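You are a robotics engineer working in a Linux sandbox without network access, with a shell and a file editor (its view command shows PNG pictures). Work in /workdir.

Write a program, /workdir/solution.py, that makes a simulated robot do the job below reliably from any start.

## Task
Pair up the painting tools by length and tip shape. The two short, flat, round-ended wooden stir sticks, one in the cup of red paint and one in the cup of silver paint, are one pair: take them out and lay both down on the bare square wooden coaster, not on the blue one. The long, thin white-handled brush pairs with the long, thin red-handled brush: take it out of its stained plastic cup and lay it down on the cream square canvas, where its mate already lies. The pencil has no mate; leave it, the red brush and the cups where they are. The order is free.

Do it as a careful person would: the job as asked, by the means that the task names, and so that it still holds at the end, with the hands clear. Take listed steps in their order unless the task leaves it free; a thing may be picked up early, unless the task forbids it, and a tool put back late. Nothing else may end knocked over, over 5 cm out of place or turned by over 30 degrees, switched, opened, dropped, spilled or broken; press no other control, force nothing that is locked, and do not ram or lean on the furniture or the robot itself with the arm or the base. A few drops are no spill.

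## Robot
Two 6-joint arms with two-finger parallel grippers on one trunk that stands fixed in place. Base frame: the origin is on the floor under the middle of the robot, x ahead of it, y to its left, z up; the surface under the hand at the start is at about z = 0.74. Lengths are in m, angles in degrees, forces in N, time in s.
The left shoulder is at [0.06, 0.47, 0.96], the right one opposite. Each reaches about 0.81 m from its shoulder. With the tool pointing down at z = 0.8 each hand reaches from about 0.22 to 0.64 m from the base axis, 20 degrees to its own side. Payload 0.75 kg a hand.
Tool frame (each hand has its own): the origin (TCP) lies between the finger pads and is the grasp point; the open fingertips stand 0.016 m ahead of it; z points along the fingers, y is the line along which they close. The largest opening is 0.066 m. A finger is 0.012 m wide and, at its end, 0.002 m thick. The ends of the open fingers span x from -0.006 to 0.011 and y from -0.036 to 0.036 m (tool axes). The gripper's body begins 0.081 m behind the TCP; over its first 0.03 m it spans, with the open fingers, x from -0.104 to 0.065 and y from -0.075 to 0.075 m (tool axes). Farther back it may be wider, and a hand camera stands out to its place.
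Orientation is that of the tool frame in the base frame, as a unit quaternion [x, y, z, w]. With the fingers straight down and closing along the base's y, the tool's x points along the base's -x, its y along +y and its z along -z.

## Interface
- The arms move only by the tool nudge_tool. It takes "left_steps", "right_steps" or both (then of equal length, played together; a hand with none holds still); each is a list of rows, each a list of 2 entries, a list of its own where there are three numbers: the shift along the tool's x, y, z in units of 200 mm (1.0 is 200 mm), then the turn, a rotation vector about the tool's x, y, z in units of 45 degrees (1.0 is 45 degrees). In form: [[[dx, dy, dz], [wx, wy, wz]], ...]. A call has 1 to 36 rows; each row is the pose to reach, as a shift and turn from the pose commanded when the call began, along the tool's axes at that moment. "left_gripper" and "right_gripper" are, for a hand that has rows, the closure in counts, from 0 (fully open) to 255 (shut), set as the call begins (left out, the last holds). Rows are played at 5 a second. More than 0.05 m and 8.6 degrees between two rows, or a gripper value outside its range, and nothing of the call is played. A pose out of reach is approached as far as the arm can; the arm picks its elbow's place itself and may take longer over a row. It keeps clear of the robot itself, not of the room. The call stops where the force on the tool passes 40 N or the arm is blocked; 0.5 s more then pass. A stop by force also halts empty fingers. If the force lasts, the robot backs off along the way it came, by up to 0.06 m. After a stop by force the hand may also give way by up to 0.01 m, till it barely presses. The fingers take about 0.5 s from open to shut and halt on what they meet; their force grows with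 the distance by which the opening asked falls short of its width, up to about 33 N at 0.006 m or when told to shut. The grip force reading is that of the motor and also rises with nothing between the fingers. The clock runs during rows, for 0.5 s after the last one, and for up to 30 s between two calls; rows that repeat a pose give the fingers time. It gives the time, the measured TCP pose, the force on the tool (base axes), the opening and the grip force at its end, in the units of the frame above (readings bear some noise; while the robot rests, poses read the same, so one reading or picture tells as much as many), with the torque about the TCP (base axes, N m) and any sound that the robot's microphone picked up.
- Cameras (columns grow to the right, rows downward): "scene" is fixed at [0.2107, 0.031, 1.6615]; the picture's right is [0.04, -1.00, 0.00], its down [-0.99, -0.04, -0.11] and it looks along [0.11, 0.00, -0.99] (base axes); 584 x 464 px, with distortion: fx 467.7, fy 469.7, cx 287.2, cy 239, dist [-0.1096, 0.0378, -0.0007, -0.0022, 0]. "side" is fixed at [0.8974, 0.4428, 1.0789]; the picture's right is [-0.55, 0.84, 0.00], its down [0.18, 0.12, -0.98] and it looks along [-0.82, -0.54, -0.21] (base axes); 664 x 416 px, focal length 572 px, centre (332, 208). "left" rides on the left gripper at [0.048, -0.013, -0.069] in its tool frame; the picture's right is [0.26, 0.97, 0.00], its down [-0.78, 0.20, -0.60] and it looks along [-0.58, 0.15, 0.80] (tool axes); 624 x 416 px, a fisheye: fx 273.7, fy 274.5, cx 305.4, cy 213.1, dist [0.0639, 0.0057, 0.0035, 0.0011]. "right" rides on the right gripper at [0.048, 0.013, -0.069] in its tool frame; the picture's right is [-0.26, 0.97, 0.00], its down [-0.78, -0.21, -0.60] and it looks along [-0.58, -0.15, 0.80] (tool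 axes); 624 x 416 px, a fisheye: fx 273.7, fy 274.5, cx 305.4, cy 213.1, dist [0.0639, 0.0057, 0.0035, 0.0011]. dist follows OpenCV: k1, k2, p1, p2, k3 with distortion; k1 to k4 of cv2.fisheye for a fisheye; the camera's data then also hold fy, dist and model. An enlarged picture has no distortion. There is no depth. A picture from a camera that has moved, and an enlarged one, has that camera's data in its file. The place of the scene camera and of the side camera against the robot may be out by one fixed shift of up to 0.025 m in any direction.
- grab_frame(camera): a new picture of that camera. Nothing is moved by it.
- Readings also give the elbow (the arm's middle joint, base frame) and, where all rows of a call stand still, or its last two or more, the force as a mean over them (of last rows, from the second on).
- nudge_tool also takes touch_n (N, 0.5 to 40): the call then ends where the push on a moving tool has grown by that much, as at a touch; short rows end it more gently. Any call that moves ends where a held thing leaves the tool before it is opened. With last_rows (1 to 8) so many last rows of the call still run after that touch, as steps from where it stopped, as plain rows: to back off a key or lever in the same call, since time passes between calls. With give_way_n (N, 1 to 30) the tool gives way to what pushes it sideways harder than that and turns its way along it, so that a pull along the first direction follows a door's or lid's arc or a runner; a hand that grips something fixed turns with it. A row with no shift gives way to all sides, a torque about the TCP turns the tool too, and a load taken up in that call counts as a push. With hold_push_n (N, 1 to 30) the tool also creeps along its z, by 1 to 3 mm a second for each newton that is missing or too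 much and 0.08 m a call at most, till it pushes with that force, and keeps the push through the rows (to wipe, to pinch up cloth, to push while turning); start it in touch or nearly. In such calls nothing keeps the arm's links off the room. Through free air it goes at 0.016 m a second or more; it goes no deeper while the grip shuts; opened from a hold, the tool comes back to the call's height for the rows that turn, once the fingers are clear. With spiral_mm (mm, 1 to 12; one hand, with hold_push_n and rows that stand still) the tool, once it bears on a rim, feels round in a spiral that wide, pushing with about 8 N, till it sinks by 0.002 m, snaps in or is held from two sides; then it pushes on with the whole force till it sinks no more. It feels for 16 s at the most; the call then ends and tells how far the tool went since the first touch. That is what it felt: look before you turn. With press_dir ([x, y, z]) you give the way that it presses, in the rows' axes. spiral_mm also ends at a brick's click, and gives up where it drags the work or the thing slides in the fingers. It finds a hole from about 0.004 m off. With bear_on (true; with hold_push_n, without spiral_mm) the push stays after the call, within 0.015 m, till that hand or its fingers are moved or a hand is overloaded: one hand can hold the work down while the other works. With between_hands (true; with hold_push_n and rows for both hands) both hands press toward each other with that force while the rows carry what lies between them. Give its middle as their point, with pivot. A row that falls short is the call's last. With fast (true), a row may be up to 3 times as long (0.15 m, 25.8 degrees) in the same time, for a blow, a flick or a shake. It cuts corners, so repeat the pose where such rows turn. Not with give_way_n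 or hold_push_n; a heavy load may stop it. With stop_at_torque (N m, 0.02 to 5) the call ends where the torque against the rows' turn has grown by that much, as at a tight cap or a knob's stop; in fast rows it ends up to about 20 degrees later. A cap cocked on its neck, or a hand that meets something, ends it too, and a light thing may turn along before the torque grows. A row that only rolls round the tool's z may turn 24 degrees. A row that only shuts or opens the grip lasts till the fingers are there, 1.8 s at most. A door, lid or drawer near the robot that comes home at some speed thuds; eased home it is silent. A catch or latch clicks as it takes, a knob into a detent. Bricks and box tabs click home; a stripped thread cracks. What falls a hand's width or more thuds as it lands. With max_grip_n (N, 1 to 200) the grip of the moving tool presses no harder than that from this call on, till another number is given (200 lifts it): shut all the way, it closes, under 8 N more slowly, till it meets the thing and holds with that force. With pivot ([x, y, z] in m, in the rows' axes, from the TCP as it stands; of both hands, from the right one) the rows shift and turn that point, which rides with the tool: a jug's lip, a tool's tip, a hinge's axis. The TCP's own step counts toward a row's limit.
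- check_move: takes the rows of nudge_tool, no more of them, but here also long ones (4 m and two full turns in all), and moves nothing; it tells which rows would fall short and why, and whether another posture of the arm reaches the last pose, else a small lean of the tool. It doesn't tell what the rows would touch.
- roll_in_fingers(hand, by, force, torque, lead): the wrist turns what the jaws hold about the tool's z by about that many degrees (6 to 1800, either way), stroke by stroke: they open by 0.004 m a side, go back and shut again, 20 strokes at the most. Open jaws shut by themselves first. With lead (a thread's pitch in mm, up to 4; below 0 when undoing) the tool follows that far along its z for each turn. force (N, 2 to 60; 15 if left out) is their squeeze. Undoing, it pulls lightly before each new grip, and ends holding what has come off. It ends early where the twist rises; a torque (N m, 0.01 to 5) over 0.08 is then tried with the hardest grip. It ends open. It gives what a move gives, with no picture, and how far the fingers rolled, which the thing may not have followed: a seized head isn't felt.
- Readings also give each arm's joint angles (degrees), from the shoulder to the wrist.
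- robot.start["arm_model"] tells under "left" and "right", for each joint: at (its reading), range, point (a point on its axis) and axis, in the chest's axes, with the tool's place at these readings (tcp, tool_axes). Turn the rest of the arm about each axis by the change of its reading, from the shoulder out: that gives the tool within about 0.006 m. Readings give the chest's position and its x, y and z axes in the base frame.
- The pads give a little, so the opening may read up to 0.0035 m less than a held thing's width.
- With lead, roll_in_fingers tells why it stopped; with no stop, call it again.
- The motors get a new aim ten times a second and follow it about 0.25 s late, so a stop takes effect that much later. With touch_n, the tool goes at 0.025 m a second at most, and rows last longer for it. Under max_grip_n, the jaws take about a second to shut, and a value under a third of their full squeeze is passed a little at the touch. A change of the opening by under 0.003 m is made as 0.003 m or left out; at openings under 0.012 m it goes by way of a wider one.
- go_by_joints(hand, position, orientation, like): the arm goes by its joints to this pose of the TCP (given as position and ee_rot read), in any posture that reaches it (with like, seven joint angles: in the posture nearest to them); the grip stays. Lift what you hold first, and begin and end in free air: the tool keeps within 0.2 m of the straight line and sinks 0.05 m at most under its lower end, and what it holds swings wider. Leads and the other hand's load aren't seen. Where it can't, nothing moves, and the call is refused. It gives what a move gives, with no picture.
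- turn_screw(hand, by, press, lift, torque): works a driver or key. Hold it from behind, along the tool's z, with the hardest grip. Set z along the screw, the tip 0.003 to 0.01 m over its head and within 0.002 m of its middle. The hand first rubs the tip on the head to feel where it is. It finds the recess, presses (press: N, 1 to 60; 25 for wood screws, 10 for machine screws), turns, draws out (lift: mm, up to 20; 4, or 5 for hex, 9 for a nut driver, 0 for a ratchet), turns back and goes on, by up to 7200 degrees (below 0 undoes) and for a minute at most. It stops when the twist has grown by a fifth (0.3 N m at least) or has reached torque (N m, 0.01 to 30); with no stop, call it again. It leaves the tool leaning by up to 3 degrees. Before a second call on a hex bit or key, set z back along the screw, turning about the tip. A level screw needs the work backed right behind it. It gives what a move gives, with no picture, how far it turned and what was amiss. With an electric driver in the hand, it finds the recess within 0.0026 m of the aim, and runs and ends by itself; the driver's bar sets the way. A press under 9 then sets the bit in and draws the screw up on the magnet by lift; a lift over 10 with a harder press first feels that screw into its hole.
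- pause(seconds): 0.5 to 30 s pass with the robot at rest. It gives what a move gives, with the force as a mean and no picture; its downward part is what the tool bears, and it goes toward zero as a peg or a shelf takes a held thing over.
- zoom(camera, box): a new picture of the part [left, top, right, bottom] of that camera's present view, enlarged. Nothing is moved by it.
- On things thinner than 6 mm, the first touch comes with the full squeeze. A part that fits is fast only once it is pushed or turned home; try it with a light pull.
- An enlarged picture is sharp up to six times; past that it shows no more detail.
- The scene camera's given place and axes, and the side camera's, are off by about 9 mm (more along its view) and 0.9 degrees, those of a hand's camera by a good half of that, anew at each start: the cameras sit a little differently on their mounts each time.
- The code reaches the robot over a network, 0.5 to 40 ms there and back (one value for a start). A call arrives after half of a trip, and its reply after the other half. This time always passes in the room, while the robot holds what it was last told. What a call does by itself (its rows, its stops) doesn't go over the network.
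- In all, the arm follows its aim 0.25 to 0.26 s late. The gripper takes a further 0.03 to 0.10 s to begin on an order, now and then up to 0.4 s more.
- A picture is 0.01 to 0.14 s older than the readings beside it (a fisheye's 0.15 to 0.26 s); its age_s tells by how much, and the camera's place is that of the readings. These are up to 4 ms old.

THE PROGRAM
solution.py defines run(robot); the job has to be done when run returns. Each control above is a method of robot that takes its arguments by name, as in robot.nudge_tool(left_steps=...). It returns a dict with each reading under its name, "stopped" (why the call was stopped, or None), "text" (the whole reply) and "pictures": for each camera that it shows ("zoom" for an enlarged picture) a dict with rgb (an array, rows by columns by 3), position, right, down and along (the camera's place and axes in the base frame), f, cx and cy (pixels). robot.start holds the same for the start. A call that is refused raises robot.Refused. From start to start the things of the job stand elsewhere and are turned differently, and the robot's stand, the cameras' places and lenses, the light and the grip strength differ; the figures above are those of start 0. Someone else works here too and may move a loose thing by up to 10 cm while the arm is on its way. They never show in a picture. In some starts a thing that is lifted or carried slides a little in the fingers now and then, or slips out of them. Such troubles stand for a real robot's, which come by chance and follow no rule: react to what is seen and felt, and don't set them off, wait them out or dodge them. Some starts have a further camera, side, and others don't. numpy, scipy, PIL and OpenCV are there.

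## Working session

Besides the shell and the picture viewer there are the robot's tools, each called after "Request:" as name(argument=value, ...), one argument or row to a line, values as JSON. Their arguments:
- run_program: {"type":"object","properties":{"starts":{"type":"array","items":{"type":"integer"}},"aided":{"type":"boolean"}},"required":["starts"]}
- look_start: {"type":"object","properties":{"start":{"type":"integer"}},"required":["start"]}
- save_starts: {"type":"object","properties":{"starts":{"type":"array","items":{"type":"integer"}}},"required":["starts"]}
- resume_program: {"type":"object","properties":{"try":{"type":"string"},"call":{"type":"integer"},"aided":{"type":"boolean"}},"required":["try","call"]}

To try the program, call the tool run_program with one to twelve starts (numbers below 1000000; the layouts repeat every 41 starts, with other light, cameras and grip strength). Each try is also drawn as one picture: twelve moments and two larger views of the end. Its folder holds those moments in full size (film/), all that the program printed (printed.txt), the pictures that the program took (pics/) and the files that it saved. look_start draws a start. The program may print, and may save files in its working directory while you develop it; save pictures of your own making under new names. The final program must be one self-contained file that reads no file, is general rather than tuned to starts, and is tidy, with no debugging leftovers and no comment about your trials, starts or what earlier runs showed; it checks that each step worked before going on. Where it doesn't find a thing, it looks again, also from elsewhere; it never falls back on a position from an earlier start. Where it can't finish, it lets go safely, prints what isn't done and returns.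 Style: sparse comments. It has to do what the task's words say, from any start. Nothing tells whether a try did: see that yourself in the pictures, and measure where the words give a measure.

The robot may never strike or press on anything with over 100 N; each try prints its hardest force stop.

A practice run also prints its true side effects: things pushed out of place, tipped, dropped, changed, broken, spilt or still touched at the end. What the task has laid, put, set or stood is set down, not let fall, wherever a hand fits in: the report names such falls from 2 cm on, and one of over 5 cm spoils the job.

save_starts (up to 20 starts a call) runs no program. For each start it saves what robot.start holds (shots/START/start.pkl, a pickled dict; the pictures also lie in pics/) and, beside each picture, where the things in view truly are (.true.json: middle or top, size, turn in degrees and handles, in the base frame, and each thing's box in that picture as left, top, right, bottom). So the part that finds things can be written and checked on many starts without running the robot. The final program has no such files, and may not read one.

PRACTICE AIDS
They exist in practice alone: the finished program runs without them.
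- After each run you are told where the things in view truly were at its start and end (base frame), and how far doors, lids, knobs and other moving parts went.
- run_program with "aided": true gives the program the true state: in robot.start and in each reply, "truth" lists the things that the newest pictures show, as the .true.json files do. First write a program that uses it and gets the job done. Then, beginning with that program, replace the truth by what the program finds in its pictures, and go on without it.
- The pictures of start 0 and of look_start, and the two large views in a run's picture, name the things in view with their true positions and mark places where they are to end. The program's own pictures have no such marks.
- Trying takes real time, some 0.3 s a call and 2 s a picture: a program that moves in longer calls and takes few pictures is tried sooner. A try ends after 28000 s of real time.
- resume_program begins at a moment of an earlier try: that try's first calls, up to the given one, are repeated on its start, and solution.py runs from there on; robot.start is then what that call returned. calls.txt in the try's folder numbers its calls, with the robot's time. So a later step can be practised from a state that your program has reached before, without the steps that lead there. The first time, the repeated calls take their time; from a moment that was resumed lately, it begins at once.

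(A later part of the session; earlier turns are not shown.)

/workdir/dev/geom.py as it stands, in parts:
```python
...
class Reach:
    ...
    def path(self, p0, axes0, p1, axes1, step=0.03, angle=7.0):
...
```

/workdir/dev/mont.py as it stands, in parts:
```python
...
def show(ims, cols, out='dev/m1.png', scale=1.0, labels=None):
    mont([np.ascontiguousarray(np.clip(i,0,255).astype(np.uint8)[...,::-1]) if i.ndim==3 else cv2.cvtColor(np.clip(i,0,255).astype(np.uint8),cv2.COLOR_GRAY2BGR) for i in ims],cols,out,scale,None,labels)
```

```bash
cd /workdir && cat dev/exp3.py dev/dbg.py dev/mont.py; cat runs/005_start0/log.txt
```

```text
CUPS={'red stir stick':('red paint cup',(0.028,0.055,0.001)),'silver stir stick':('silver paint cup',(0.028,0.055,0.001)),'art brush':('stained cup',(0.027,0.060,0.001))}
def park(hand):
    side=1 if hand.name=='left' else -1
    hand.go((np.r_[hand.aim[0][:2],max(hand.aim[0][2],0.97)],hand.aim[1]),(np.array([0.27,0.58*side,1.05]),tool_axes(0,0)),step=0.045,gap=0.066)
def run(robot):
    global ROBOT; ROBOT=robot
    T={t['name']:t for t in robot.start['truth']}
    H={h:Hand(robot,h) for h in HANDS}
    for h in H.values(): park(h)
    def truth():
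        res=robot.grab_frame(camera='scene')
        for t in res['truth']: T[t['name']]=t
    truth(); KEEP('scene',None)
    rods={n:Rod.leaning(BRUSH if 'brush' in n else STICK,T[c]['centre'],T[n]['yaw']-90,d) for n,(c,d) in CUPS.items()}
    canvas=Square(T['stretched canvas']['centre'],0,.2,CANVAS_TOP)
    def terrain(skip):
        G=Terrain(); G.add_square(canvas)
        for n,(c,d) in CUPS.items():
            G.add_disc(np.array(T[c]['centre']),.03,TABLE+d[1])
            if n in rods and n!=skip: G.add_rod(rods[n])
        for n in ('sponge','sanding block'):
            if n in T: G.add_disc(np.array(T[n]['centre']),.05,.775)
        return G.widen()
    lanes=None
    for n in ('art brush','silver stir stick','red stir stick'):
        G=terrain(n); rod=rods[n]; t0=time.time()
        if 'brush' in n:
            spots=[(canvas.centre+[0.015*np.cos(np.radians(a)),y,0],a) for a in (0,180) for y in(-.045,.045)]
        else:
            c=np.r_[T['square coaster']['centre'][:2],COASTER_TOP]
            spots=[(c+heading(a+90)*y,a) for a in range(0,360,10) for y in(-.014,.014)] if lanes is None else [(2*c-lanes[0],lanes[1]+a) for a in(0,180)]
        best=(np.inf,)
        for h in H.values():
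            for c1,hold in pick_options(h,G,rod):
                for sp,a in spots:
                    if c1>best[0]: break
                    c2,dip=lay_cost(h,G,hold,sp,a)
                    if c1+c2<best[0]: best=(c1+c2,h,hold,sp,a,dip)
        if not np.isfinite(best[0]): print('NOPLAN',n); continue
        cost,h,hold,sp,a,dip=best; LOG('PLAN',n,h.name,hold.angle,sp,a,dip,cost,time.time()-t0)
        if 'silver' in n: lanes=(sp,a)
        for o in H.values():
            if o is not h and abs(o.p[1])<.5: park(o)
        try:
            p,R=hold.hand_at(rod.tip,rod.axes); q=p-R[:,2]*.085
            top=max(h.aim[0][2],q[2],.93)
            h.go((np.r_[h.aim[0][:2],top],h.aim[1]),(np.r_[q[:2],max(q[2],.93)],R),(q,R),step=.04,gap=.066)
            if h.mount is None: h.calibrate()
            for k,b in enumerate((.04,0.0,0.0)):
                E=h.look([rod.tip,rod.at(.06),*(rod.cup[0]+.03*np.array([heading(z) for z in range(0,360,90)]))],45 if k==0 else 20)
                rod,q1,q2,x,_=locate_rod(E,rod,[.017,.017,.007] if k==0 else [.004]*3,4 if k==0 else 1.5)
                p,R2=hold.hand_at(rod.tip,rod.axes)
                if k<2: R=R2
                p=rod.at(hold.station)-R[:,2]*hold.depth
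                LOG('fit',k,x[:3]*1e3,np.degrees(x[3:7]),round(q1,2),round(q2,2),'in tool',h.axes.T@(rod.at(hold.station)-h.p)*1e3)
                if k==2 and np.linalg.norm(p-h.p)<.003: break
                h.settle(p-R[:,2]*b,R,within=.01 if b else .002)
            h.fingers(0,rows=6,max_grip_n=15); LOG('gripped',h.gap,h.reply[h.name+'_finger_force'])
            robot.grab_frame(camera=h.name); KEEP('gripped '+n,h)
            out=way_out(rod); h.go((h.aim[0]+out,h.aim[1]),step=.012); del rods[n]
            robot.grab_frame(camera=h.name); KEEP('lifted '+n,h)
            p,R=hold.laying(sp,a,dip)
            h.go((np.r_[p[:2],max(h.aim[0][2]-.02,p[2]+HOVER)],R),(p+UP*HOVER,R),step=.025)
            robot.grab_frame(camera=h.name); KEEP('hover '+n,h)
            robot.zoom(camera=h.name,box=[130,0,480,220]); KEEP('hoverz '+n,h)
            truth(); LOG('held',T[n],'exp',hold.rod_in(h.p,h.axes).at(hold.kind.length/2),90-np.degrees(np.arcsin(-hold.rod_in(h.p,h.axes).axes[2,0])),T['square coaster']['centre'])
            h.settle(p+UP*.02,R,tries=1)
            robot.grab_frame(camera=h.name); KEEP('low '+n,h)
            st=h.play(h.route([h.offset(p-UP*.015,R)],.003),touch_n=4)
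            LOG('touch',st,(h.p-p)*1e3,h.reply['text'][:0])
            truth(); LOG('down',T[n])
            robot.grab_frame(camera=h.name); KEEP('down '+n,h)
            h.fingers(.02,rows=4); LOG('open',h.gap,(h.p-p)*1e3)
            h.go((h.aim[0]+UP*.06,h.aim[1]),step=.015); h.fingers(.066)
            robot.grab_frame(camera=h.name); KEEP('after '+n,h)
            truth(); print('laid',n,np.array(T[n]['centre'])-sp,T[n]['tilt'])
        except Interrupted as e:
            print('INTERRUPTED',n,e,h.p); LOG(h.reply['text']); truth(); print(T[n]); robot.grab_frame(camera=h.name); KEEP('slip '+n,h)
            rods.pop(n,None); h.go((h.aim[0]+UP*.06,h.aim[1]),gap=.066)
    for h in H.values(): park(h)
    truth(); KEEP('end',None)


import pickle, time, os
np.set_printoptions(precision=3, suppress=True, linewidth=200)
_LOG, _LAST, _KEPT, _TRUTH = [], {}, [], {}


def LOG(*a):
    _LOG.append(' '.join(str(np.round(x, 4)) if isinstance(x, (float, np.floating)) else str(x) for x in a))


def KEEP(tag, hand):
    _KEPT[-1].update(tag=tag, hand=hand and hand.name, p=hand and hand.p, axes=hand and hand.axes, gap=hand and hand.gap, mount=hand and hand.mount)


class _Spy:
    def __init__(s, robot):
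        s._r = robot; s.start = robot.start; s.Refused = robot.Refused; s.n = 0; s.read = robot.start
    def __getattr__(s, name):
        def call(**kw):
            r = getattr(s._r, name)(**kw); s.n += 1
            for t in r.get('truth') or []: _TRUTH[t['name']] = t
            if 'left_position' in r: s.read = r
            for c, p in (r.get('pictures') or {}).items():
                _KEPT.append(dict(pic=p, cam=kw.get('camera'), zoom=name == 'zoom', n=s.n, tag='', truth=dict(_TRUTH), read={k: v for k, v in s.read.items() if k not in ('pictures', 'truth', 'text', 'arm_model')}))
                _LOG.append(f'  pic {len(_KEPT) - 1} call {s.n} {name} {kw}')
            return r
        return call


_run = run


def run(robot):
    try:
        _run(_Spy(robot))
    finally:
        open('log.txt', 'w').write('\n'.join(_LOG) + '\n')
        pickle.dump(_KEPT, open('log.pkl', 'wb'))
import cv2, numpy as np, sys
def mont(files, cols, out, scale=1.0, crop=None, labels=None):
    ims=[]
    for i,f in enumerate(files):
        im=cv2.imread(f) if isinstance(f,str) else f
        if crop: im=im[crop[1]:crop[3],crop[0]:crop[2]]
        im=cv2.resize(im,None,fx=scale,fy=scale,interpolation=cv2.INTER_CUBIC if scale>1 else cv2.INTER_AREA)
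        if labels: cv2.putText(im,str(labels[i]),(3,16),0,0.55,(0,255,255),2)
        ims.append(im)
    h=max(i.shape[0] for i in ims); w=max(i.shape[1] for i in ims)
    rows=(len(ims)+cols-1)//cols
    M=np.zeros((rows*h,cols*w,3),np.uint8)
    for i,im in enumerate(ims):
        r,c=divmod(i,cols); M[r*h:r*h+im.shape[0],c*w:c*w+im.shape[1]]=im
    cv2.imwrite(out,M)
def show(ims, cols, out='dev/m1.png', scale=1.0, labels=None):
    mont([np.ascontiguousarray(np.clip(i,0,255).astype(np.uint8)[...,::-1]) if i.ndim==3 else cv2.cvtColor(np.clip(i,0,255).astype(np.uint8),cv2.COLOR_GRAY2BGR) for i in ims],cols,out,scale,None,labels)
move left 11 [-2.6 -1.1 -5.5] 0.066 [-4.5, -4.2, -8.5] None
move right 13 [-3.   0.9 -2.8] 0.066 [-7.6, 5.7, -7.8] None
  pic 0 call 3 grab_frame {'camera': 'scene'}
PLAN art brush left 62 [0.295 0.155 0.776] 180 0.0 0.0064 0.0744
move left 31 [-1.049  1.066  2.291] 0.066 [-10.6, 14.3, 0.9] None
  pic 1 call 5 grab_frame {'camera': 'left'}
mount [-7.081 -5.818  3.464] 0.9754
  pic 2 call 6 zoom {'camera': 'left', 'box': [171, 0, 440, 268]}
fit 0 [ -2.73  -17.575   4.175] [-0.4   -1.813 -1.19   0.   ] 0.92 0.72 in tool [-5.649 17.271 82.125]
move left 4 [-1.878  0.24   0.616] 0.066 [-13.8, 15.5, 1.2] None
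  pic 3 call 8 zoom {'camera': 'left', 'box': [170, 13, 445, 288]}
fit 1 [-1.887  0.221 -1.567] [-0.123  0.053 -0.103  0.   ] 0.9 0.72 in tool [-0.603 -1.192 42.526]
move left 4 [-1.448 -1.503  1.926] 0.066 [-6.6, 6.9, 2.5] None
move left 2 [-0.618 -2.447  3.136] 0.066 [-9.2, 10.8, 1.1] None
  pic 4 call 11 zoom {'camera': 'left', 'box': [161, 32, 479, 350]}
fit 2 [-3.377  0.96  -0.06 ] [ 0.338  0.832 -0.361  0.   ] 0.86 0.78 in tool [-3.488 -3.188  2.121]
move left 2 [ 1.088 -1.551  0.006] 0.066 [7.1, -7.7, 1.8] None
move left 2 [ 1.495 -0.054 -4.523] 0.066 [4.2, -4.7, -1.1] None
move left 2 [  0.502   1.442 -10.053] 0.066 [12.4, -13.7, -3.7] None
move left 6 [ -1.098   2.542 -12.253] 0.0057 [10.2, -12.2, 0.2] None
gripped 0.0057 17.5
  pic 5 call 16 grab_frame {'camera': 'left'}
move left 8 [ -4.398   1.561 -23.634] 0.0057 [-1.4, 1.6, -8.5] None
  pic 6 call 18 grab_frame {'camera': 'left'}
move left 15 [ 2.536 -2.1    5.013] 0.0057 [3.5, -3.6, 6.7] None
  pic 7 call 20 grab_frame {'camera': 'left'}
  pic 8 call 21 zoom {'camera': 'left', 'box': [130, 0, 480, 220]}
  pic 9 call 22 grab_frame {'camera': 'scene'}
held {'name': 'art brush', 'centre': [0.312, 0.158, 0.849], 'size': [0.008, 0.008, 0.16], 'yaw': 91.0, 'tilt': 87, 'foot_top_z': [0.84, 0.857]} exp [0.298 0.153 0.842] 83.7876 [0.452, -0.058, 0.743]
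move left 4 [ 2.272 -3.1    6.227] 0.0057 [1.5, -2.1, 4.5] None
  pic 10 call 24 grab_frame {'camera': 'left'}
move left 14 [ 3.309 -3.6   17.54 ] 0.0057 [2.6, -2.2, -2.5] stopped in row 11 (left hand): the force on the tool changed by as much as was asked; the commanded pose now lies on the row's line, as far along as the tool got
touch stopped in row 11 (left hand): the force on the tool changed by as much as was asked; the commanded pose now lies on the row's line, as far along as the tool got [ 1.036 -0.5   -3.687] 
  pic 11 call 26 grab_frame {'camera': 'scene'}
down {'name': 'art brush', 'centre': [0.31, 0.159, 0.791], 'size': [0.008, 0.008, 0.16], 'yaw': 92.0, 'tilt': 88, 'foot_top_z': [0.784, 0.797]}
  pic 12 call 27 grab_frame {'camera': 'left'}
move left 4 [0.  0.1 0.2] 0.0198 [1.6, -2.0, -2.6] None
open 0.0198 [ 1.036 -0.4   -3.487]
move left 5 [ -4.8   3.6 -11.8] 0.0198 [-1.4, 1.4, -9.0] None
move left 2 [ -4.3   3.6 -10.9] 0.066 [-0.6, -0.3, -8.7] None
  pic 13 call 31 grab_frame {'camera': 'left'}
  pic 14 call 32 grab_frame {'camera': 'scene'}
PLAN silver stir stick right 58 [ 0.466 -0.058  0.746] 90 0.0 0.0064 0.6918
move left 33 [-3.6 -1.3 -4.4] 0.066 [-4.8, -3.9, -6.9] None
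move right 21 [ 2.901 -0.033  7.574] 0.066 [1.8, 2.4, 6.4] None
  pic 15 call 35 grab_frame {'camera': 'right'}
mount [-10.646   1.457  12.504] 0.9662
  pic 16 call 36 zoom {'camera': 'right', 'box': [213, 39, 434, 260]}
fit 0 [-8.925 11.208 -3.924] [ 0.245 -0.769 -1.816  0.427] 0.98 0.9 in tool [-15.854  10.739  93.679]
move right 5 [4.578 0.904 7.367] 0.066 [1.3, 2.0, 5.9] None
  pic 17 call 38 zoom {'camera': 'right', 'box': [220, 83, 427, 291]}
fit 1 [ 0.396 -2.029 -1.451] [ 0.956  0.133 -0.385  4.439] 0.94 0.86 in tool [ 1.951  1.864 45.158]
move right 4 [4.007 2.373 6.308] 0.066 [-1.6, -1.1, 3.5] None
  pic 18 call 40 zoom {'camera': 'right', 'box': [213, 133, 437, 357]}
fit 2 [ 1.382 -2.155  1.363] [ 0.742  0.08  -0.06  -3.982] 0.97 0.78 in tool [ 4.425 -1.528  2.029]
move right 2 [2.553 2.397 2.686] 0.066 [2.7, 5.0, 1.0] None
move right 2 [ 1.3    0.721 -1.635] 0.066 [7.0, 9.9, -1.0] None
move right 2 [ 0.047 -1.755 -5.457] 0.066 [1.3, 0.9, -5.3] None
move right 6 [ 0.547 -1.355 -4.857] 0.0065 [1.0, 0.7, -0.6] None
gripped 0.0065 28.7
  pic 19 call 45 grab_frame {'camera': 'right'}
move right 8 [ 0.841  0.281 -7.733] 0.0065 [7.2, 10.4, -6.8] None
  pic 20 call 47 grab_frame {'camera': 'right'}
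move right 12 [ 3.     0.125 10.153] 0.0065 [2.2, 1.6, 5.7] None
  pic 21 call 49 grab_frame {'camera': 'right'}
  pic 22 call 50 zoom {'camera': 'right', 'box': [130, 0, 480, 220]}
  pic 23 call 51 grab_frame {'camera': 'scene'}
held {'name': 'silver stir stick', 'centre': [0.467, -0.064, 0.814], 'size': [0.01, 0.002, 0.114], 'yaw': 2.0, 'tilt': 82, 'foot_top_z': [0.805, 0.824]} exp [ 0.469 -0.058  0.815] 82.3205 [0.452, -0.058, 0.743]
move right 4 [ 1.3   -1.249  7.107] 0.0065 [-10.2, -8.1, 5.5] None
  pic 24 call 53 grab_frame {'camera': 'right'}
move right 12 [ 2.6   -0.724 29.06 ] 0.0065 [2.9, 2.4, -1.4] stopped in row 5 (right hand): the force on the tool changed by as much as was asked; the commanded pose now lies on the row's line, as far along as the tool got
touch stopped in row 5 (right hand): the force on the tool changed by as much as was asked; the commanded pose now lies on the row's line, as far along as the tool got [1.3   0.525 6.953] 
  pic 25 call 55 grab_frame {'camera': 'scene'}
down {'name': 'silver stir stick', 'centre': [0.464, -0.064, 0.761], 'size': [0.01, 0.002, 0.114], 'yaw': 2.0, 'tilt': 82, 'foot_top_z': [0.752, 0.771]}
  pic 26 call 56 grab_frame {'camera': 'right'}
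move right 4 [-0.1  0.1 -0.1] 0.0203 [5.9, 3.6, -0.6] None
open 0.0203 [1.2   0.625 6.853]
move right 5 [ -3.9  -3.5 -14. ] 0.0203 [1.1, 0.8, -8.3] None
move right 2 [ -3.6  -2.7 -12.5] 0.066 [1.4, 1.2, -6.4] None
  pic 27 call 60 grab_frame {'camera': 'right'}
  pic 28 call 61 grab_frame {'camera': 'scene'}
PLAN red stir stick right 50 [ 0.438 -0.058  0.746] 90 0.0 1.4271 0.0476
move right 17 [ 1.299  0.799 11.38 ] 0.066 [2.7, 3.8, 5.6] None
  pic 29 call 63 zoom {'camera': 'right', 'box': [214, 37, 415, 238]}
fit 0 [-5.704 14.538 -1.547] [-0.384 -0.116 -2.066 -3.348] 0.95 0.79 in tool [-5.765 14.91  99.489]
move right 5 [2.462 2.169 9.05 ] 0.066 [1.6, 3.4, 4.8] None
  pic 30 call 65 zoom {'camera': 'right', 'box': [223, 88, 403, 269]}
fit 1 [ 0.409 -1.603 -0.082] [ 0.378  0.333 -0.743  6.643] 0.92 0.73 in tool [ 3.157 -1.684 41.53 ]
move right 4 [ -1.226  -4.002 -11.861] 0.066 [8.5, 18.2, -5.3] None
move right 3 [ -1.214  -4.172 -12.772] 0.066 [9.7, 20.1, -5.1] None
  pic 31 call 68 zoom {'camera': 'right', 'box': [228, 153, 411, 336]}
fit 2 [ 1.763 -3.107  2.373] [ 0.328 -0.364 -0.143 -4.84 ] 0.97 0.42 in tool [ 1.336 -3.259 -0.179]
move right 2 [ -1.166  -1.637 -11.956] 0.066 [10.1, 19.6, -6.7] None
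move right 2 [ -0.618  -2.201 -12.34 ] 0.066 [12.8, 22.1, -5.0] None
move right 6 [ -0.818  -2.701 -10.94 ] 0.0086 [6.0, 12.8, 0.4] None
gripped 0.0086 14.3
  pic 32 call 72 grab_frame {'camera': 'right'}
move right 8 [  1.962  -0.959 -10.865] 0.0086 [12.3, 21.1, -2.3] None
  pic 33 call 74 grab_frame {'camera': 'right'}
move right 17 [ 5.     4.002 11.302] 0.0086 [2.5, 2.3, 4.8] None
  pic 34 call 76 grab_frame {'camera': 'right'}
  pic 35 call 77 zoom {'camera': 'right', 'box': [130, 0, 480, 220]}
  pic 36 call 78 grab_frame {'camera': 'scene'}
held {'name': 'red stir stick', 'centre': [0.438, -0.057, 0.81], 'size': [0.01, 0.002, 0.114], 'yaw': 3.0, 'tilt': 82, 'foot_top_z': [0.801, 0.82]} exp [ 0.443 -0.054  0.816] 82.9472 [0.452, -0.058, 0.743]
move right 4 [ 5.     3.503 11.203] 0.0086 [1.7, 0.5, 5.4] None
  pic 37 call 80 grab_frame {'camera': 'right'}
move right 13 [ 3.8    2.305 31.905] 0.0086 [-1.5, 0.2, -0.3] stopped in row 7 (right hand): the force on the tool changed by as much as was asked; the commanded pose now lies on the row's line, as far along as the tool got
touch stopped in row 7 (right hand): the force on the tool changed by as much as was asked; the commanded pose now lies on the row's line, as far along as the tool got [-1.2   -1.198  5.702] 
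  pic 38 call 82 grab_frame {'camera': 'scene'}
down {'name': 'red stir stick', 'centre': [0.432, -0.061, 0.756], 'size': [0.01, 0.002, 0.114], 'yaw': 3.0, 'tilt': 82, 'foot_top_z': [0.746, 0.765]}
  pic 39 call 83 grab_frame {'camera': 'right'}
move right 4 [-0.3 -0.3 -0.1] 0.0195 [-4.3, -2.4, 1.0] None
open 0.0195 [-1.5   -1.498  5.602]
move right 6 [ -4.2  -3.5 -15.5] 0.0195 [-1.0, -1.5, -10.1] None
move right 2 [ -4.1  -2.6 -14.4] 0.066 [1.4, 1.7, -6.8] None
  pic 40 call 87 grab_frame {'camera': 'right'}
  pic 41 call 88 grab_frame {'camera': 'scene'}
move left 3 [-1.9  0.2 -2.1] 0.066 [0.8, 0.2, 0.6] None
move right 23 [-2.4  1.  -5.4] 0.066 [2.1, 0.4, -8.0] None
  pic 42 call 91 grab_frame {'camera': 'scene'}
```

```bash
cd /workdir && cat > dev/v.py <<'EOF'
import sys,pickle; sys.path.insert(0,'dev')
from mont import show
L=pickle.load(open(sys.argv[1]+'/log.pkl','rb'))
cols=int(sys.argv[2]); sc=float(sys.argv[3]); idx=[int(a) for a in sys.argv[4:]]
show([L[i]['pic']['rgb'] for i in idx],cols,scale=sc,labels=[f"{i} {L[i].get('tag','')}" for i in idx])
EOF
python3 dev/v.py runs/005_start0 3 0.85 7 8 13 21 22 27 34 38 42
```

```text
(no output)
```

View /workdir/dev/m1.png

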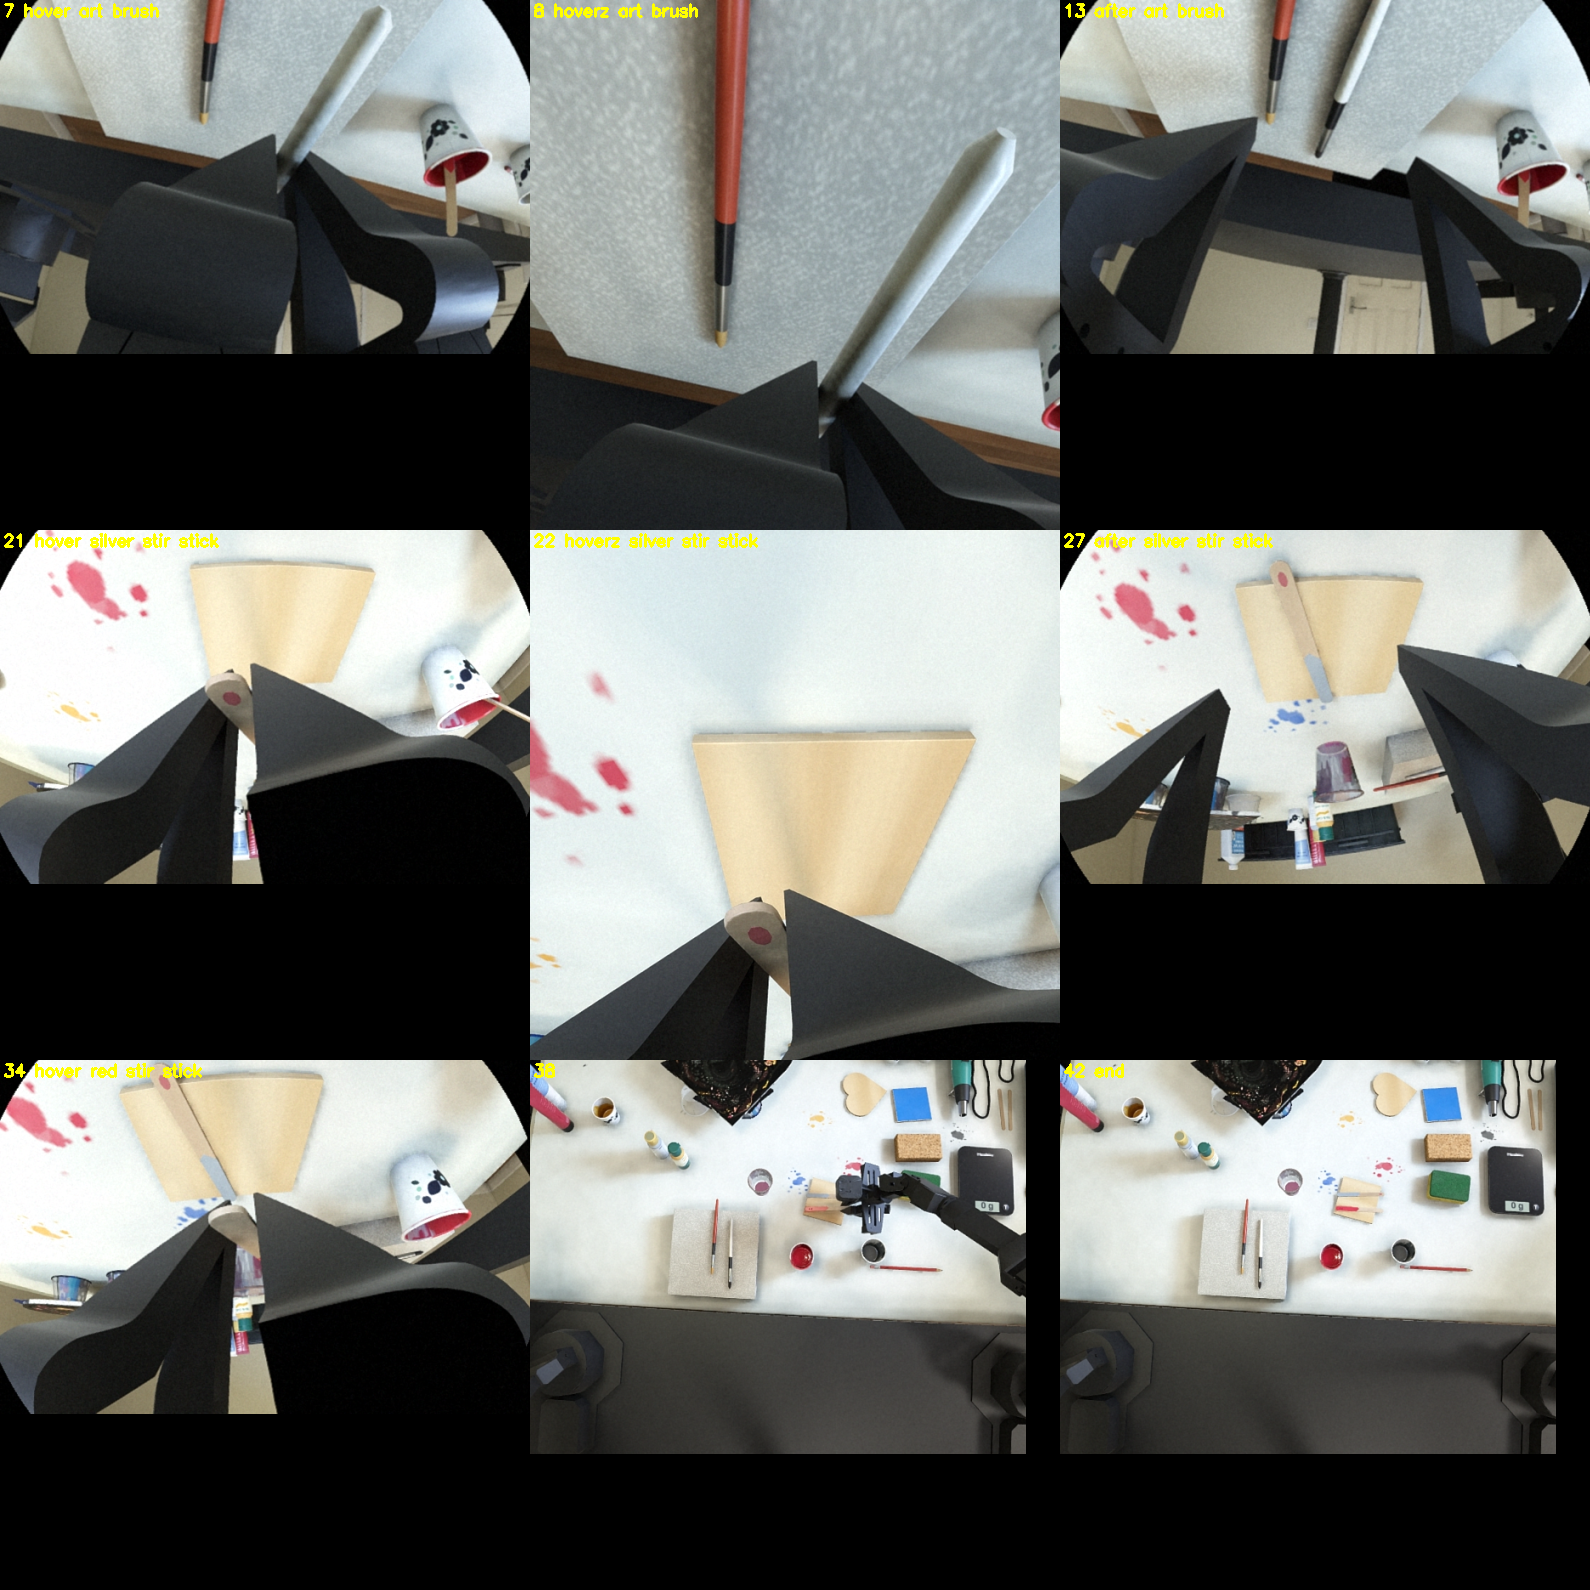

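Request:
run_program(
  starts=[1,2,3,4,5,6],
  aided=true,
)

```text
start 1: the program ran to its end; ended at 103 s after 81 calls; force stops 0; side effects: none; picture: runs/006_start1/film.png
truly, at the start (base frame, m): red stir stick middle [0.296, 0.089, 0.791], turned -45.0 degrees; square coaster middle [0.572, -0.005, 0.743], turned -65.0 degrees; silver stir stick middle [0.333, -0.077, 0.791], turned 11.0 degrees; art brush middle [0.504, 0.208, 0.814], turned 110.0 degrees; stretched canvas middle [0.31, 0.3, 0.758], turned -90.0 degrees; silver paint cup middle [0.33, -0.06, 0.768], turned -90.0 degrees; red paint cup middle [0.31, 0.1, 0.768], turned -30.0 degrees; pencil middle [0.3, -0.15, 0.744], turned -90.0 degrees; sponge middle [0.495, -0.175, 0.756]; craft brush middle [0.348, 0.3, 0.78], turned -90.0 degrees; stained cup middle [0.48, 0.2, 0.771], turned -90.0 degrees; gold paint flip lid middle [0.532, 0.396, 0.836], turned to -0.0 degrees (shut 0.0, open 150.0); gold paint cap middle [0.532, 0.396, 0.824], turned -1.0 degrees; sanding block middle [0.595, -0.175, 0.755], turned -86.0 degrees; pearl paint flip lid middle [0.557, 0.452, 0.836], turned to -0.0 degrees (shut 0.0, open 150.0); gold paint bottle middle [0.532, 0.396, 0.784], turned -1.0 degrees
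truly, at the end (base frame, m): red stir stick middle [0.566, -0.021, 0.747], turned -49.0 degrees; square coaster middle [0.572, -0.005, 0.743], turned -65.0 degrees; silver stir stick middle [0.56, -0.005, 0.747], turned -45.0 degrees; art brush middle [0.298, 0.252, 0.78], turned 90.0 degrees; stretched canvas middle [0.31, 0.3, 0.758], turned -90.0 degrees; black paint flip lid middle [0.455, -0.685, 0.836], turned to -0.0 degrees (shut 0.0, open 150.0); black paint cap middle [0.455, -0.685, 0.824], turned -115.0 degrees; white paint flip lid middle [0.501, -0.65, 0.836], turned to -0.0 degrees (shut 0.0, open 150.0); white paint cap middle [0.501, -0.65, 0.824], turned -101.0 degrees; black paint bottle middle [0.455, -0.685, 0.784], turned -115.0 degrees; blue paint flip lid middle [0.547, -0.615, 0.836], turned to -0.0 degrees (shut 0.0, open 150.0); blue paint cap middle [0.547, -0.615, 0.824], turned -87.0 degrees; white paint bottle middle [0.501, -0.65, 0.784], turned -101.0 degrees; pearl paint flip lid middle [0.557, 0.452, 0.836], turned to -0.0 degrees (shut 0.0, open 150.0); gold paint flip lid middle [0.532, 0.396, 0.836], turned to -0.0 degrees (shut 0.0, open 150.0); blue paint bottle middle [0.547, -0.615, 0.784], turned -87.0 degrees
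truly, parts that move: gold paint flip lid turns from 0 (shut) to 150 (open) degrees: -0 at the start, -0 to -0 on the way, -0 at the end; pearl paint flip lid turns from 0 (shut) to 150 (open) degrees: -0 at the start, -0 to -0 on the way, -0 at the end; black paint flip lid turns from 0 (shut) to 150 (open) degrees: -0 at the start, -0 to -0 on the way, -0 at the end; white paint flip lid turns from 0 (shut) to 150 (open) degrees: -0 at the start, -0 to -0 on the way, -0 at the end; blue paint flip lid turns from 0 (shut) to 150 (open) degrees: -0 at the start, -0 to -0 on the way, -0 at the end; kitchen scale tare button slides from 0 (shut) to 2 (open) mm: -0 at the start, -0 to -0 on the way, -0 at the end
laid art brush [ 0.003 -0.003  0.004] 90
laid silver stir stick [-0.003 -0.012  0.001] 90
laid red stir stick [-0.015 -0.005  0.001] 90

start 2: the program ran to its end; ended at 102 s after 81 calls; force stops 0; side effects: none; picture: runs/006_start2/film.png
truly, at the start (base frame, m): red stir stick middle [0.346, -0.011, 0.791], turned -45.0 degrees; square coaster middle [0.598, -0.023, 0.743], turned 163.0 degrees; silver stir stick middle [0.383, -0.177, 0.791], turned 11.0 degrees; art brush middle [0.554, 0.108, 0.814], turned 110.0 degrees; stretched canvas middle [0.36, 0.2, 0.758], turned -90.0 degrees; silver paint cup middle [0.38, -0.16, 0.768], turned -90.0 degrees; red paint cup middle [0.36, 0.0, 0.768], turned -30.0 degrees; pencil middle [0.35, -0.25, 0.744], turned -90.0 degrees; craft brush middle [0.398, 0.2, 0.78], turned -90.0 degrees; sponge middle [0.545, -0.275, 0.756]; stained cup middle [0.53, 0.1, 0.771], turned -90.0 degrees; gold paint flip lid middle [0.582, 0.296, 0.836], turned to -0.0 degrees (shut 0.0, open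 150.0)
truly, at the end (base frame, m): red stir stick middle [0.578, -0.012, 0.747], turned -59.0 degrees; square coaster middle [0.601, -0.027, 0.743], turned 164.0 degrees; silver stir stick middle [0.599, -0.038, 0.747], turned -61.0 degrees; art brush middle [0.363, 0.157, 0.78], turned -87.0 degrees; stretched canvas middle [0.36, 0.204, 0.758], turned -90.0 degrees; kitchen scale tare button middle [0.508, -0.49, 0.759], slid to -0.0 (shut 0.0, open 0.002); white paint flip lid middle [0.551, -0.75, 0.836], turned to -0.0 degrees (shut 0.0, open 150.0); white paint cap middle [0.551, -0.75, 0.824], turned -101.0 degrees; black paint bottle middle [0.505, -0.785, 0.784], turned -115.0 degrees; blue paint flip lid middle [0.597, -0.715, 0.836], turned to -0.0 degrees (shut 0.0, open 150.0); blue paint cap middle [0.597, -0.715, 0.824], turned -87.0 degrees; round blank middle [0.555, -0.605, 0.743], turned -90.0 degrees; white paint bottle middle [0.551, -0.75, 0.784], turned -101.0 degrees; blue paint bottle middle [0.597, -0.715, 0.784], turned -87.0 degrees; kitchen scale middle [0.573, -0.445, 0.749], turned -90.0 degrees
truly, parts that move: gold paint flip lid turns from 0 (shut) to 150 (open) degrees: -0 at the start, -0 to -0 on the way, -0 at the end; black paint flip lid turns from 0 (shut) to 150 (open) degrees: -0 at the start, -0 to -0 on the way, -0 at the end; kitchen scale tare button slides from 0 (shut) to 2 (open) mm: -0 at the start, -0 to -0 on the way, -0 at the end; white paint flip lid turns from 0 (shut) to 150 (open) degrees: -0 at the start, -0 to -0 on the way, -0 at the end; pearl paint flip lid turns from 0 (shut) to 150 (open) degrees: -0 at the start, -0 to -0 on the way, -0 at the end; blue paint flip lid turns from 0 (shut) to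 150 (open) degrees: -0 at the start, -0 to -0 on the way, -0 at the end
laid art brush [-0.012  0.002  0.004] 90
laid silver stir stick [-0.007 -0.002  0.001] 90
laid red stir stick [-0.013 -0.001  0.001] 90

start 3: the program ran to its end; ended at 109 s after 90 calls; force stops 0; side effects: none; picture: runs/006_start3/film.png
truly, at the start (base frame, m): red stir stick middle [0.346, -0.011, 0.791], turned -45.0 degrees; square coaster middle [0.564, -0.01, 0.743], turned -134.0 degrees; silver stir stick middle [0.383, -0.177, 0.791], turned 11.0 degrees; art brush middle [0.554, 0.108, 0.814], turned 110.0 degrees; stretched canvas middle [0.36, 0.2, 0.758], turned -90.0 degrees; craft brush middle [0.398, 0.2, 0.78], turned -90.0 degrees; red paint cup middle [0.36, 0.0, 0.768], turned -30.0 degrees; silver paint cup middle [0.38, -0.16, 0.768], turned -90.0 degrees; stained cup middle [0.53, 0.1, 0.771], turned -90.0 degrees; pencil middle [0.35, -0.25, 0.744], turned -90.0 degrees; gold paint flip lid middle [0.582, 0.296, 0.836], turned to -0.0 degrees (shut 0.0, open 150.0); gold paint cap middle [0.582, 0.296, 0.824], turned -1.0 degrees; gold paint bottle middle [0.582, 0.296, 0.784], turned -1.0 degrees; sponge middle [0.545, -0.275, 0.756]; pearl paint flip lid middle [0.607, 0.352, 0.836], turned to -0.0 degrees (shut 0.0, open 150.0); pearl paint cap middle [0.607, 0.352, 0.824], turned -5.0 degrees
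truly, at the end (base frame, m): red stir stick middle [0.551, -0.005, 0.747], turned -61.0 degrees; square coaster middle [0.56, -0.008, 0.743], turned -134.0 degrees; silver stir stick middle [0.565, -0.033, 0.747], turned -58.0 degrees; art brush middle [0.371, 0.149, 0.78], turned -98.0 degrees; stretched canvas middle [0.36, 0.197, 0.758], turned -90.0 degrees; black paint flip lid middle [0.505, -0.785, 0.836], turned to -0.0 degrees (shut 0.0, open 150.0); kitchen scale tare button middle [0.508, -0.49, 0.759], slid to -0.0 (shut 0.0, open 0.002); black paint cap middle [0.505, -0.785, 0.824], turned -115.0 degrees; white paint flip lid middle [0.551, -0.75, 0.836], turned to -0.0 degrees (shut 0.0, open 150.0); white paint cap middle [0.551, -0.75, 0.824], turned -101.0 degrees; black paint bottle middle [0.505, -0.785, 0.784], turned -115.0 degrees; blue paint flip lid middle [0.597, -0.715, 0.836], turned to -0.0 degrees (shut 0.0, open 150.0); round blank middle [0.555, -0.605, 0.743], turned -90.0 degrees; blue paint cap middle [0.597, -0.715, 0.824], turned -87.0 degrees; white paint bottle middle [0.551, -0.75, 0.784], turned -101.0 degrees; kitchen scale middle [0.573, -0.445, 0.749], turned -90.0 degrees
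truly, parts that move: gold paint flip lid turns from 0 (shut) to 150 (open) degrees: -0 at the start, -0 to -0 on the way, -0 at the end; pearl paint flip lid turns from 0 (shut) to 150 (open) degrees: -0 at the start, -0 to -0 on the way, -0 at the end; black paint flip lid turns from 0 (shut) to 150 (open) degrees: -0 at the start, -0 to -0 on the way, -0 at the end; kitchen scale tare button slides from 0 (shut) to 2 (open) mm: -0 at the start, -0 to -0 on the way, -0 at the end; white paint flip lid turns from 0 (shut) to 150 (open) degrees: -0 at the start, -0 to -0 on the way, -0 at the end; blue paint flip lid turns from 0 (shut) to 150 (open) degrees: -0 at the start, -0 to -0 on the way, -0 at the end
laid art brush [-0.004 -0.006  0.004] 90
laid silver stir stick [-0.006 -0.011  0.001] 90
laid red stir stick [ 0.002 -0.011  0.001] 90

start 4: the program ran to its end; ended at 110 s after 89 calls; force stops 0; side effects: none; picture: runs/006_start4/film.png
truly, at the start (base frame, m): red stir stick middle [0.296, -0.011, 0.791], turned -45.0 degrees; square coaster middle [0.58, -0.033, 0.743], turned -128.0 degrees; silver stir stick middle [0.333, -0.177, 0.791], turned 11.0 degrees; art brush middle [0.504, 0.108, 0.814], turned 110.0 degrees; stretched canvas middle [0.31, 0.2, 0.758], turned -90.0 degrees; craft brush middle [0.348, 0.2, 0.78], turned -90.0 degrees; silver paint cup middle [0.33, -0.16, 0.768], turned -90.0 degrees; red paint cup middle [0.31, 0.0, 0.768], turned -30.0 degrees; stained cup middle [0.48, 0.1, 0.771], turned -90.0 degrees; gold paint flip lid middle [0.532, 0.296, 0.836], turned to -0.0 degrees (shut 0.0, open 150.0); pencil middle [0.3, -0.25, 0.744], turned -90.0 degrees; gold paint cap middle [0.532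, 0.296, 0.824], turned -1.0 degrees; gold paint bottle middle [0.532, 0.296, 0.784], turned -1.0 degrees; sponge middle [0.495, -0.275, 0.756]; pearl paint flip lid middle [0.557, 0.352, 0.836], turned to -0.0 degrees (shut 0.0, open 150.0); pearl paint cap middle [0.557, 0.352, 0.824], turned -5.0 degrees
truly, at the end (base frame, m): red stir stick middle [0.567, -0.021, 0.747], turned -70.0 degrees; square coaster middle [0.58, -0.033, 0.743], turned -128.0 degrees; silver stir stick middle [0.576, -0.037, 0.747], turned -71.0 degrees; art brush middle [0.297, 0.154, 0.78], turned 86.0 degrees; stretched canvas middle [0.309, 0.204, 0.758], turned -90.0 degrees; black paint flip lid middle [0.455, -0.785, 0.836], turned to -0.0 degrees (shut 0.0, open 150.0); black paint cap middle [0.455, -0.785, 0.824], turned -115.0 degrees; white paint flip lid middle [0.501, -0.75, 0.836], turned to -0.0 degrees (shut 0.0, open 150.0); kitchen scale tare button middle [0.458, -0.49, 0.759], slid to -0.0 (shut 0.0, open 0.002); white paint cap middle [0.501, -0.75, 0.824], turned -101.0 degrees; blue paint flip lid middle [0.547, -0.715, 0.836], turned to -0.0 degrees (shut 0.0, open 150.0); blue paint cap middle [0.547, -0.715, 0.824], turned -87.0 degrees; black paint bottle middle [0.455, -0.785, 0.784], turned -115.0 degrees; round blank middle [0.505, -0.605, 0.743], turned -90.0 degrees; white paint bottle middle [0.501, -0.75, 0.784], turned -101.0 degrees; blue paint bottle middle [0.547, -0.715, 0.784], turned -87.0 degrees
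truly, parts that move: gold paint flip lid turns from 0 (shut) to 150 (open) degrees: -0 at the start, -0 to -0 on the way, -0 at the end; pearl paint flip lid turns from 0 (shut) to 150 (open) degrees: -0 at the start, -0 to -0 on the way, -0 at the end; black paint flip lid turns from 0 (shut) to 150 (open) degrees: -0 at the start, -0 to -0 on the way, -0 at the end; kitchen scale tare button slides from 0 (shut) to 2 (open) mm: -0 at the start, -0 to -0 on the way, -0 at the end; white paint flip lid turns from 0 (shut) to 150 (open) degrees: -0 at the start, -0 to -0 on the way, -0 at the end; blue paint flip lid turns from 0 (shut) to 150 (open) degrees: -0 at the start, -0 to -0 on the way, -0 at the end
laid art brush [ 0.002 -0.001  0.004] 90
laid silver stir stick [-0.009  0.009  0.001] 90
laid red stir stick [-0.008 -0.001  0.001] 90

start 5: the program ran to its end; ended at 111 s after 87 calls; force stops 0; side effects: none; picture: runs/006_start5/film.png
truly, at the start (base frame, m): red stir stick middle [0.296, 0.039, 0.791], turned -45.0 degrees; square coaster middle [0.552, 0.038, 0.743], turned 1.0 degrees; silver stir stick middle [0.333, -0.127, 0.791], turned 11.0 degrees; art brush middle [0.504, 0.158, 0.814], turned 110.0 degrees; stretched canvas middle [0.31, 0.25, 0.758], turned -90.0 degrees; craft brush middle [0.348, 0.25, 0.78], turned -90.0 degrees; silver paint cup middle [0.33, -0.11, 0.768], turned -90.0 degrees; gold paint flip lid middle [0.532, 0.346, 0.836], turned to -0.0 degrees (shut 0.0, open 150.0); gold paint cap middle [0.532, 0.346, 0.824], turned -1.0 degrees; stained cup middle [0.48, 0.15, 0.771], turned -90.0 degrees; red paint cup middle [0.31, 0.05, 0.768], turned -30.0 degrees; pencil middle [0.3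, -0.2, 0.744], turned -90.0 degrees; pearl paint flip lid middle [0.557, 0.402, 0.836], turned to -0.0 degrees (shut 0.0, open 150.0); gold paint bottle middle [0.532, 0.346, 0.784], turned -1.0 degrees; pearl paint cap middle [0.557, 0.402, 0.824], turned -5.0 degrees; pearl paint bottle middle [0.557, 0.402, 0.784], turned -5.0 degrees
truly, at the end (base frame, m): red stir stick middle [0.532, 0.04, 0.747], turned -47.0 degrees; square coaster middle [0.552, 0.038, 0.743], turned 1.0 degrees; silver stir stick middle [0.553, 0.023, 0.747], turned -49.0 degrees; art brush middle [0.3, 0.207, 0.78], turned 88.0 degrees; stretched canvas middle [0.31, 0.247, 0.758], turned -90.0 degrees; black paint flip lid middle [0.455, -0.735, 0.836], turned to -0.0 degrees (shut 0.0, open 150.0); black paint cap middle [0.455, -0.735, 0.824], turned -115.0 degrees; white paint flip lid middle [0.501, -0.7, 0.836], turned to -0.0 degrees (shut 0.0, open 150.0); white paint cap middle [0.501, -0.7, 0.824], turned -101.0 degrees; blue paint flip lid middle [0.547, -0.665, 0.836], turned to -0.0 degrees (shut 0.0, open 150.0); black paint bottle middle [0.455, -0.735, 0.784], turned -115.0 degrees; blue paint cap middle [0.547, -0.665, 0.824], turned -87.0 degrees; kitchen scale tare button middle [0.458, -0.44, 0.759], slid to -0.0 (shut 0.0, open 0.002); white paint bottle middle [0.501, -0.7, 0.784], turned -101.0 degrees; round blank middle [0.505, -0.555, 0.743], turned -90.0 degrees; pearl paint flip lid middle [0.557, 0.402, 0.836], turned to -0.0 degrees (shut 0.0, open 150.0)
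truly, parts that move: gold paint flip lid turns from 0 (shut) to 150 (open) degrees: -0 at the start, -0 to -0 on the way, -0 at the end; pearl paint flip lid turns from 0 (shut) to 150 (open) degrees: -0 at the start, -0 to -0 on the way, -0 at the end; black paint flip lid turns from 0 (shut) to 150 (open) degrees: -0 at the start, -0 to -0 on the way, -0 at the end; white paint flip lid turns from 0 (shut) to 150 (open) degrees: -0 at the start, -0 to -0 on the way, -0 at the end; kitchen scale tare button slides from 0 (shut) to 2 (open) mm: -0 at the start, -0 to -0 on the way, -0 at the end; blue paint flip lid turns from 0 (shut) to 150 (open) degrees: -0 at the start, -0 to -0 on the way, -0 at the end
laid art brush [0.005 0.002 0.004] 90
laid silver stir stick [-0.008 -0.004  0.001] 90
laid red stir stick [-0.011 -0.009  0.001] 90

start 6: the program ran to its end; ended at 114 s after 94 calls; force stops 0; side effects: none; picture: runs/006_start6/film.png
truly, at the start (base frame, m): red stir stick middle [0.296, 0.089, 0.791], turned -45.0 degrees; square coaster middle [0.507, 0.059, 0.743], turned -125.0 degrees; silver stir stick middle [0.333, -0.077, 0.791], turned 11.0 degrees; art brush middle [0.504, 0.208, 0.814], turned 110.0 degrees; stretched canvas middle [0.31, 0.3, 0.758], turned -90.0 degrees; silver paint cup middle [0.33, -0.06, 0.768], turned -90.0 degrees; red paint cup middle [0.31, 0.1, 0.768], turned -30.0 degrees; craft brush middle [0.348, 0.3, 0.78], turned -90.0 degrees; pencil middle [0.3, -0.15, 0.744], turned -90.0 degrees; stained cup middle [0.48, 0.2, 0.771], turned -90.0 degrees; gold paint flip lid middle [0.532, 0.396, 0.836], turned to -0.0 degrees (shut 0.0, open 150.0); gold paint cap middle [0.532, 0.396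, 0.824], turned -1.0 degrees; sponge middle [0.495, -0.175, 0.756]; pearl paint flip lid middle [0.557, 0.452, 0.836], turned to -0.0 degrees (shut 0.0, open 150.0); gold paint bottle middle [0.532, 0.396, 0.784], turned -1.0 degrees; pearl paint cap middle [0.557, 0.452, 0.824], turned -5.0 degrees
truly, at the end (base frame, m): red stir stick middle [0.504, 0.064, 0.748], turned 139.0 degrees; square coaster middle [0.507, 0.059, 0.743], turned -125.0 degrees; silver stir stick middle [0.507, 0.043, 0.747], turned -51.0 degrees; art brush middle [0.306, 0.249, 0.78], turned 97.0 degrees; stretched canvas middle [0.309, 0.301, 0.758], turned -90.0 degrees; stained cup middle [0.477, 0.201, 0.771], turned -93.0 degrees; red paint cup middle [0.31, 0.1, 0.768], turned -30.0 degrees; silver paint cup middle [0.33, -0.061, 0.768], turned -91.0 degrees; sponge middle [0.495, -0.175, 0.756]; black paint flip lid middle [0.455, -0.685, 0.836], turned to -0.0 degrees (shut 0.0, open 150.0); sanding block middle [0.595, -0.175, 0.755], turned -86.0 degrees; black paint cap middle [0.455, -0.685, 0.824], turned -115.0 degrees; pencil middle [0.3, -0.15, 0.744], turned -90.0 degrees; craft brush middle [0.347, 0.301, 0.78], turned -90.0 degrees; white paint flip lid middle [0.501, -0.65, 0.836], turned to -0.0 degrees (shut 0.0, open 150.0); white paint cap middle [0.501, -0.65, 0.824], turned -101.0 degrees
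truly, parts that move: gold paint flip lid turns from 0 (shut) to 150 (open) degrees: -0 at the start, -0 to -0 on the way, -0 at the end; pearl paint flip lid turns from 0 (shut) to 150 (open) degrees: -0 at the start, -0 to -0 on the way, -0 at the end; kitchen scale tare button slides from 0 (shut) to 2 (open) mm: -0 at the start, -0 to -0 on the way, -0 at the end; black paint flip lid turns from 0 (shut) to 150 (open) degrees: -0 at the start, -0 to -0 on the way, -0 at the end; white paint flip lid turns from 0 (shut) to 150 (open) degrees: -0 at the start, -0 to -0 on the way, -0 at the end
laid art brush [ 0.011 -0.006  0.004] 90
laid silver stir stick [-0.009 -0.005  0.001] 90
laid red stir stick [ 0.006 -0.006  0.002] 89
```

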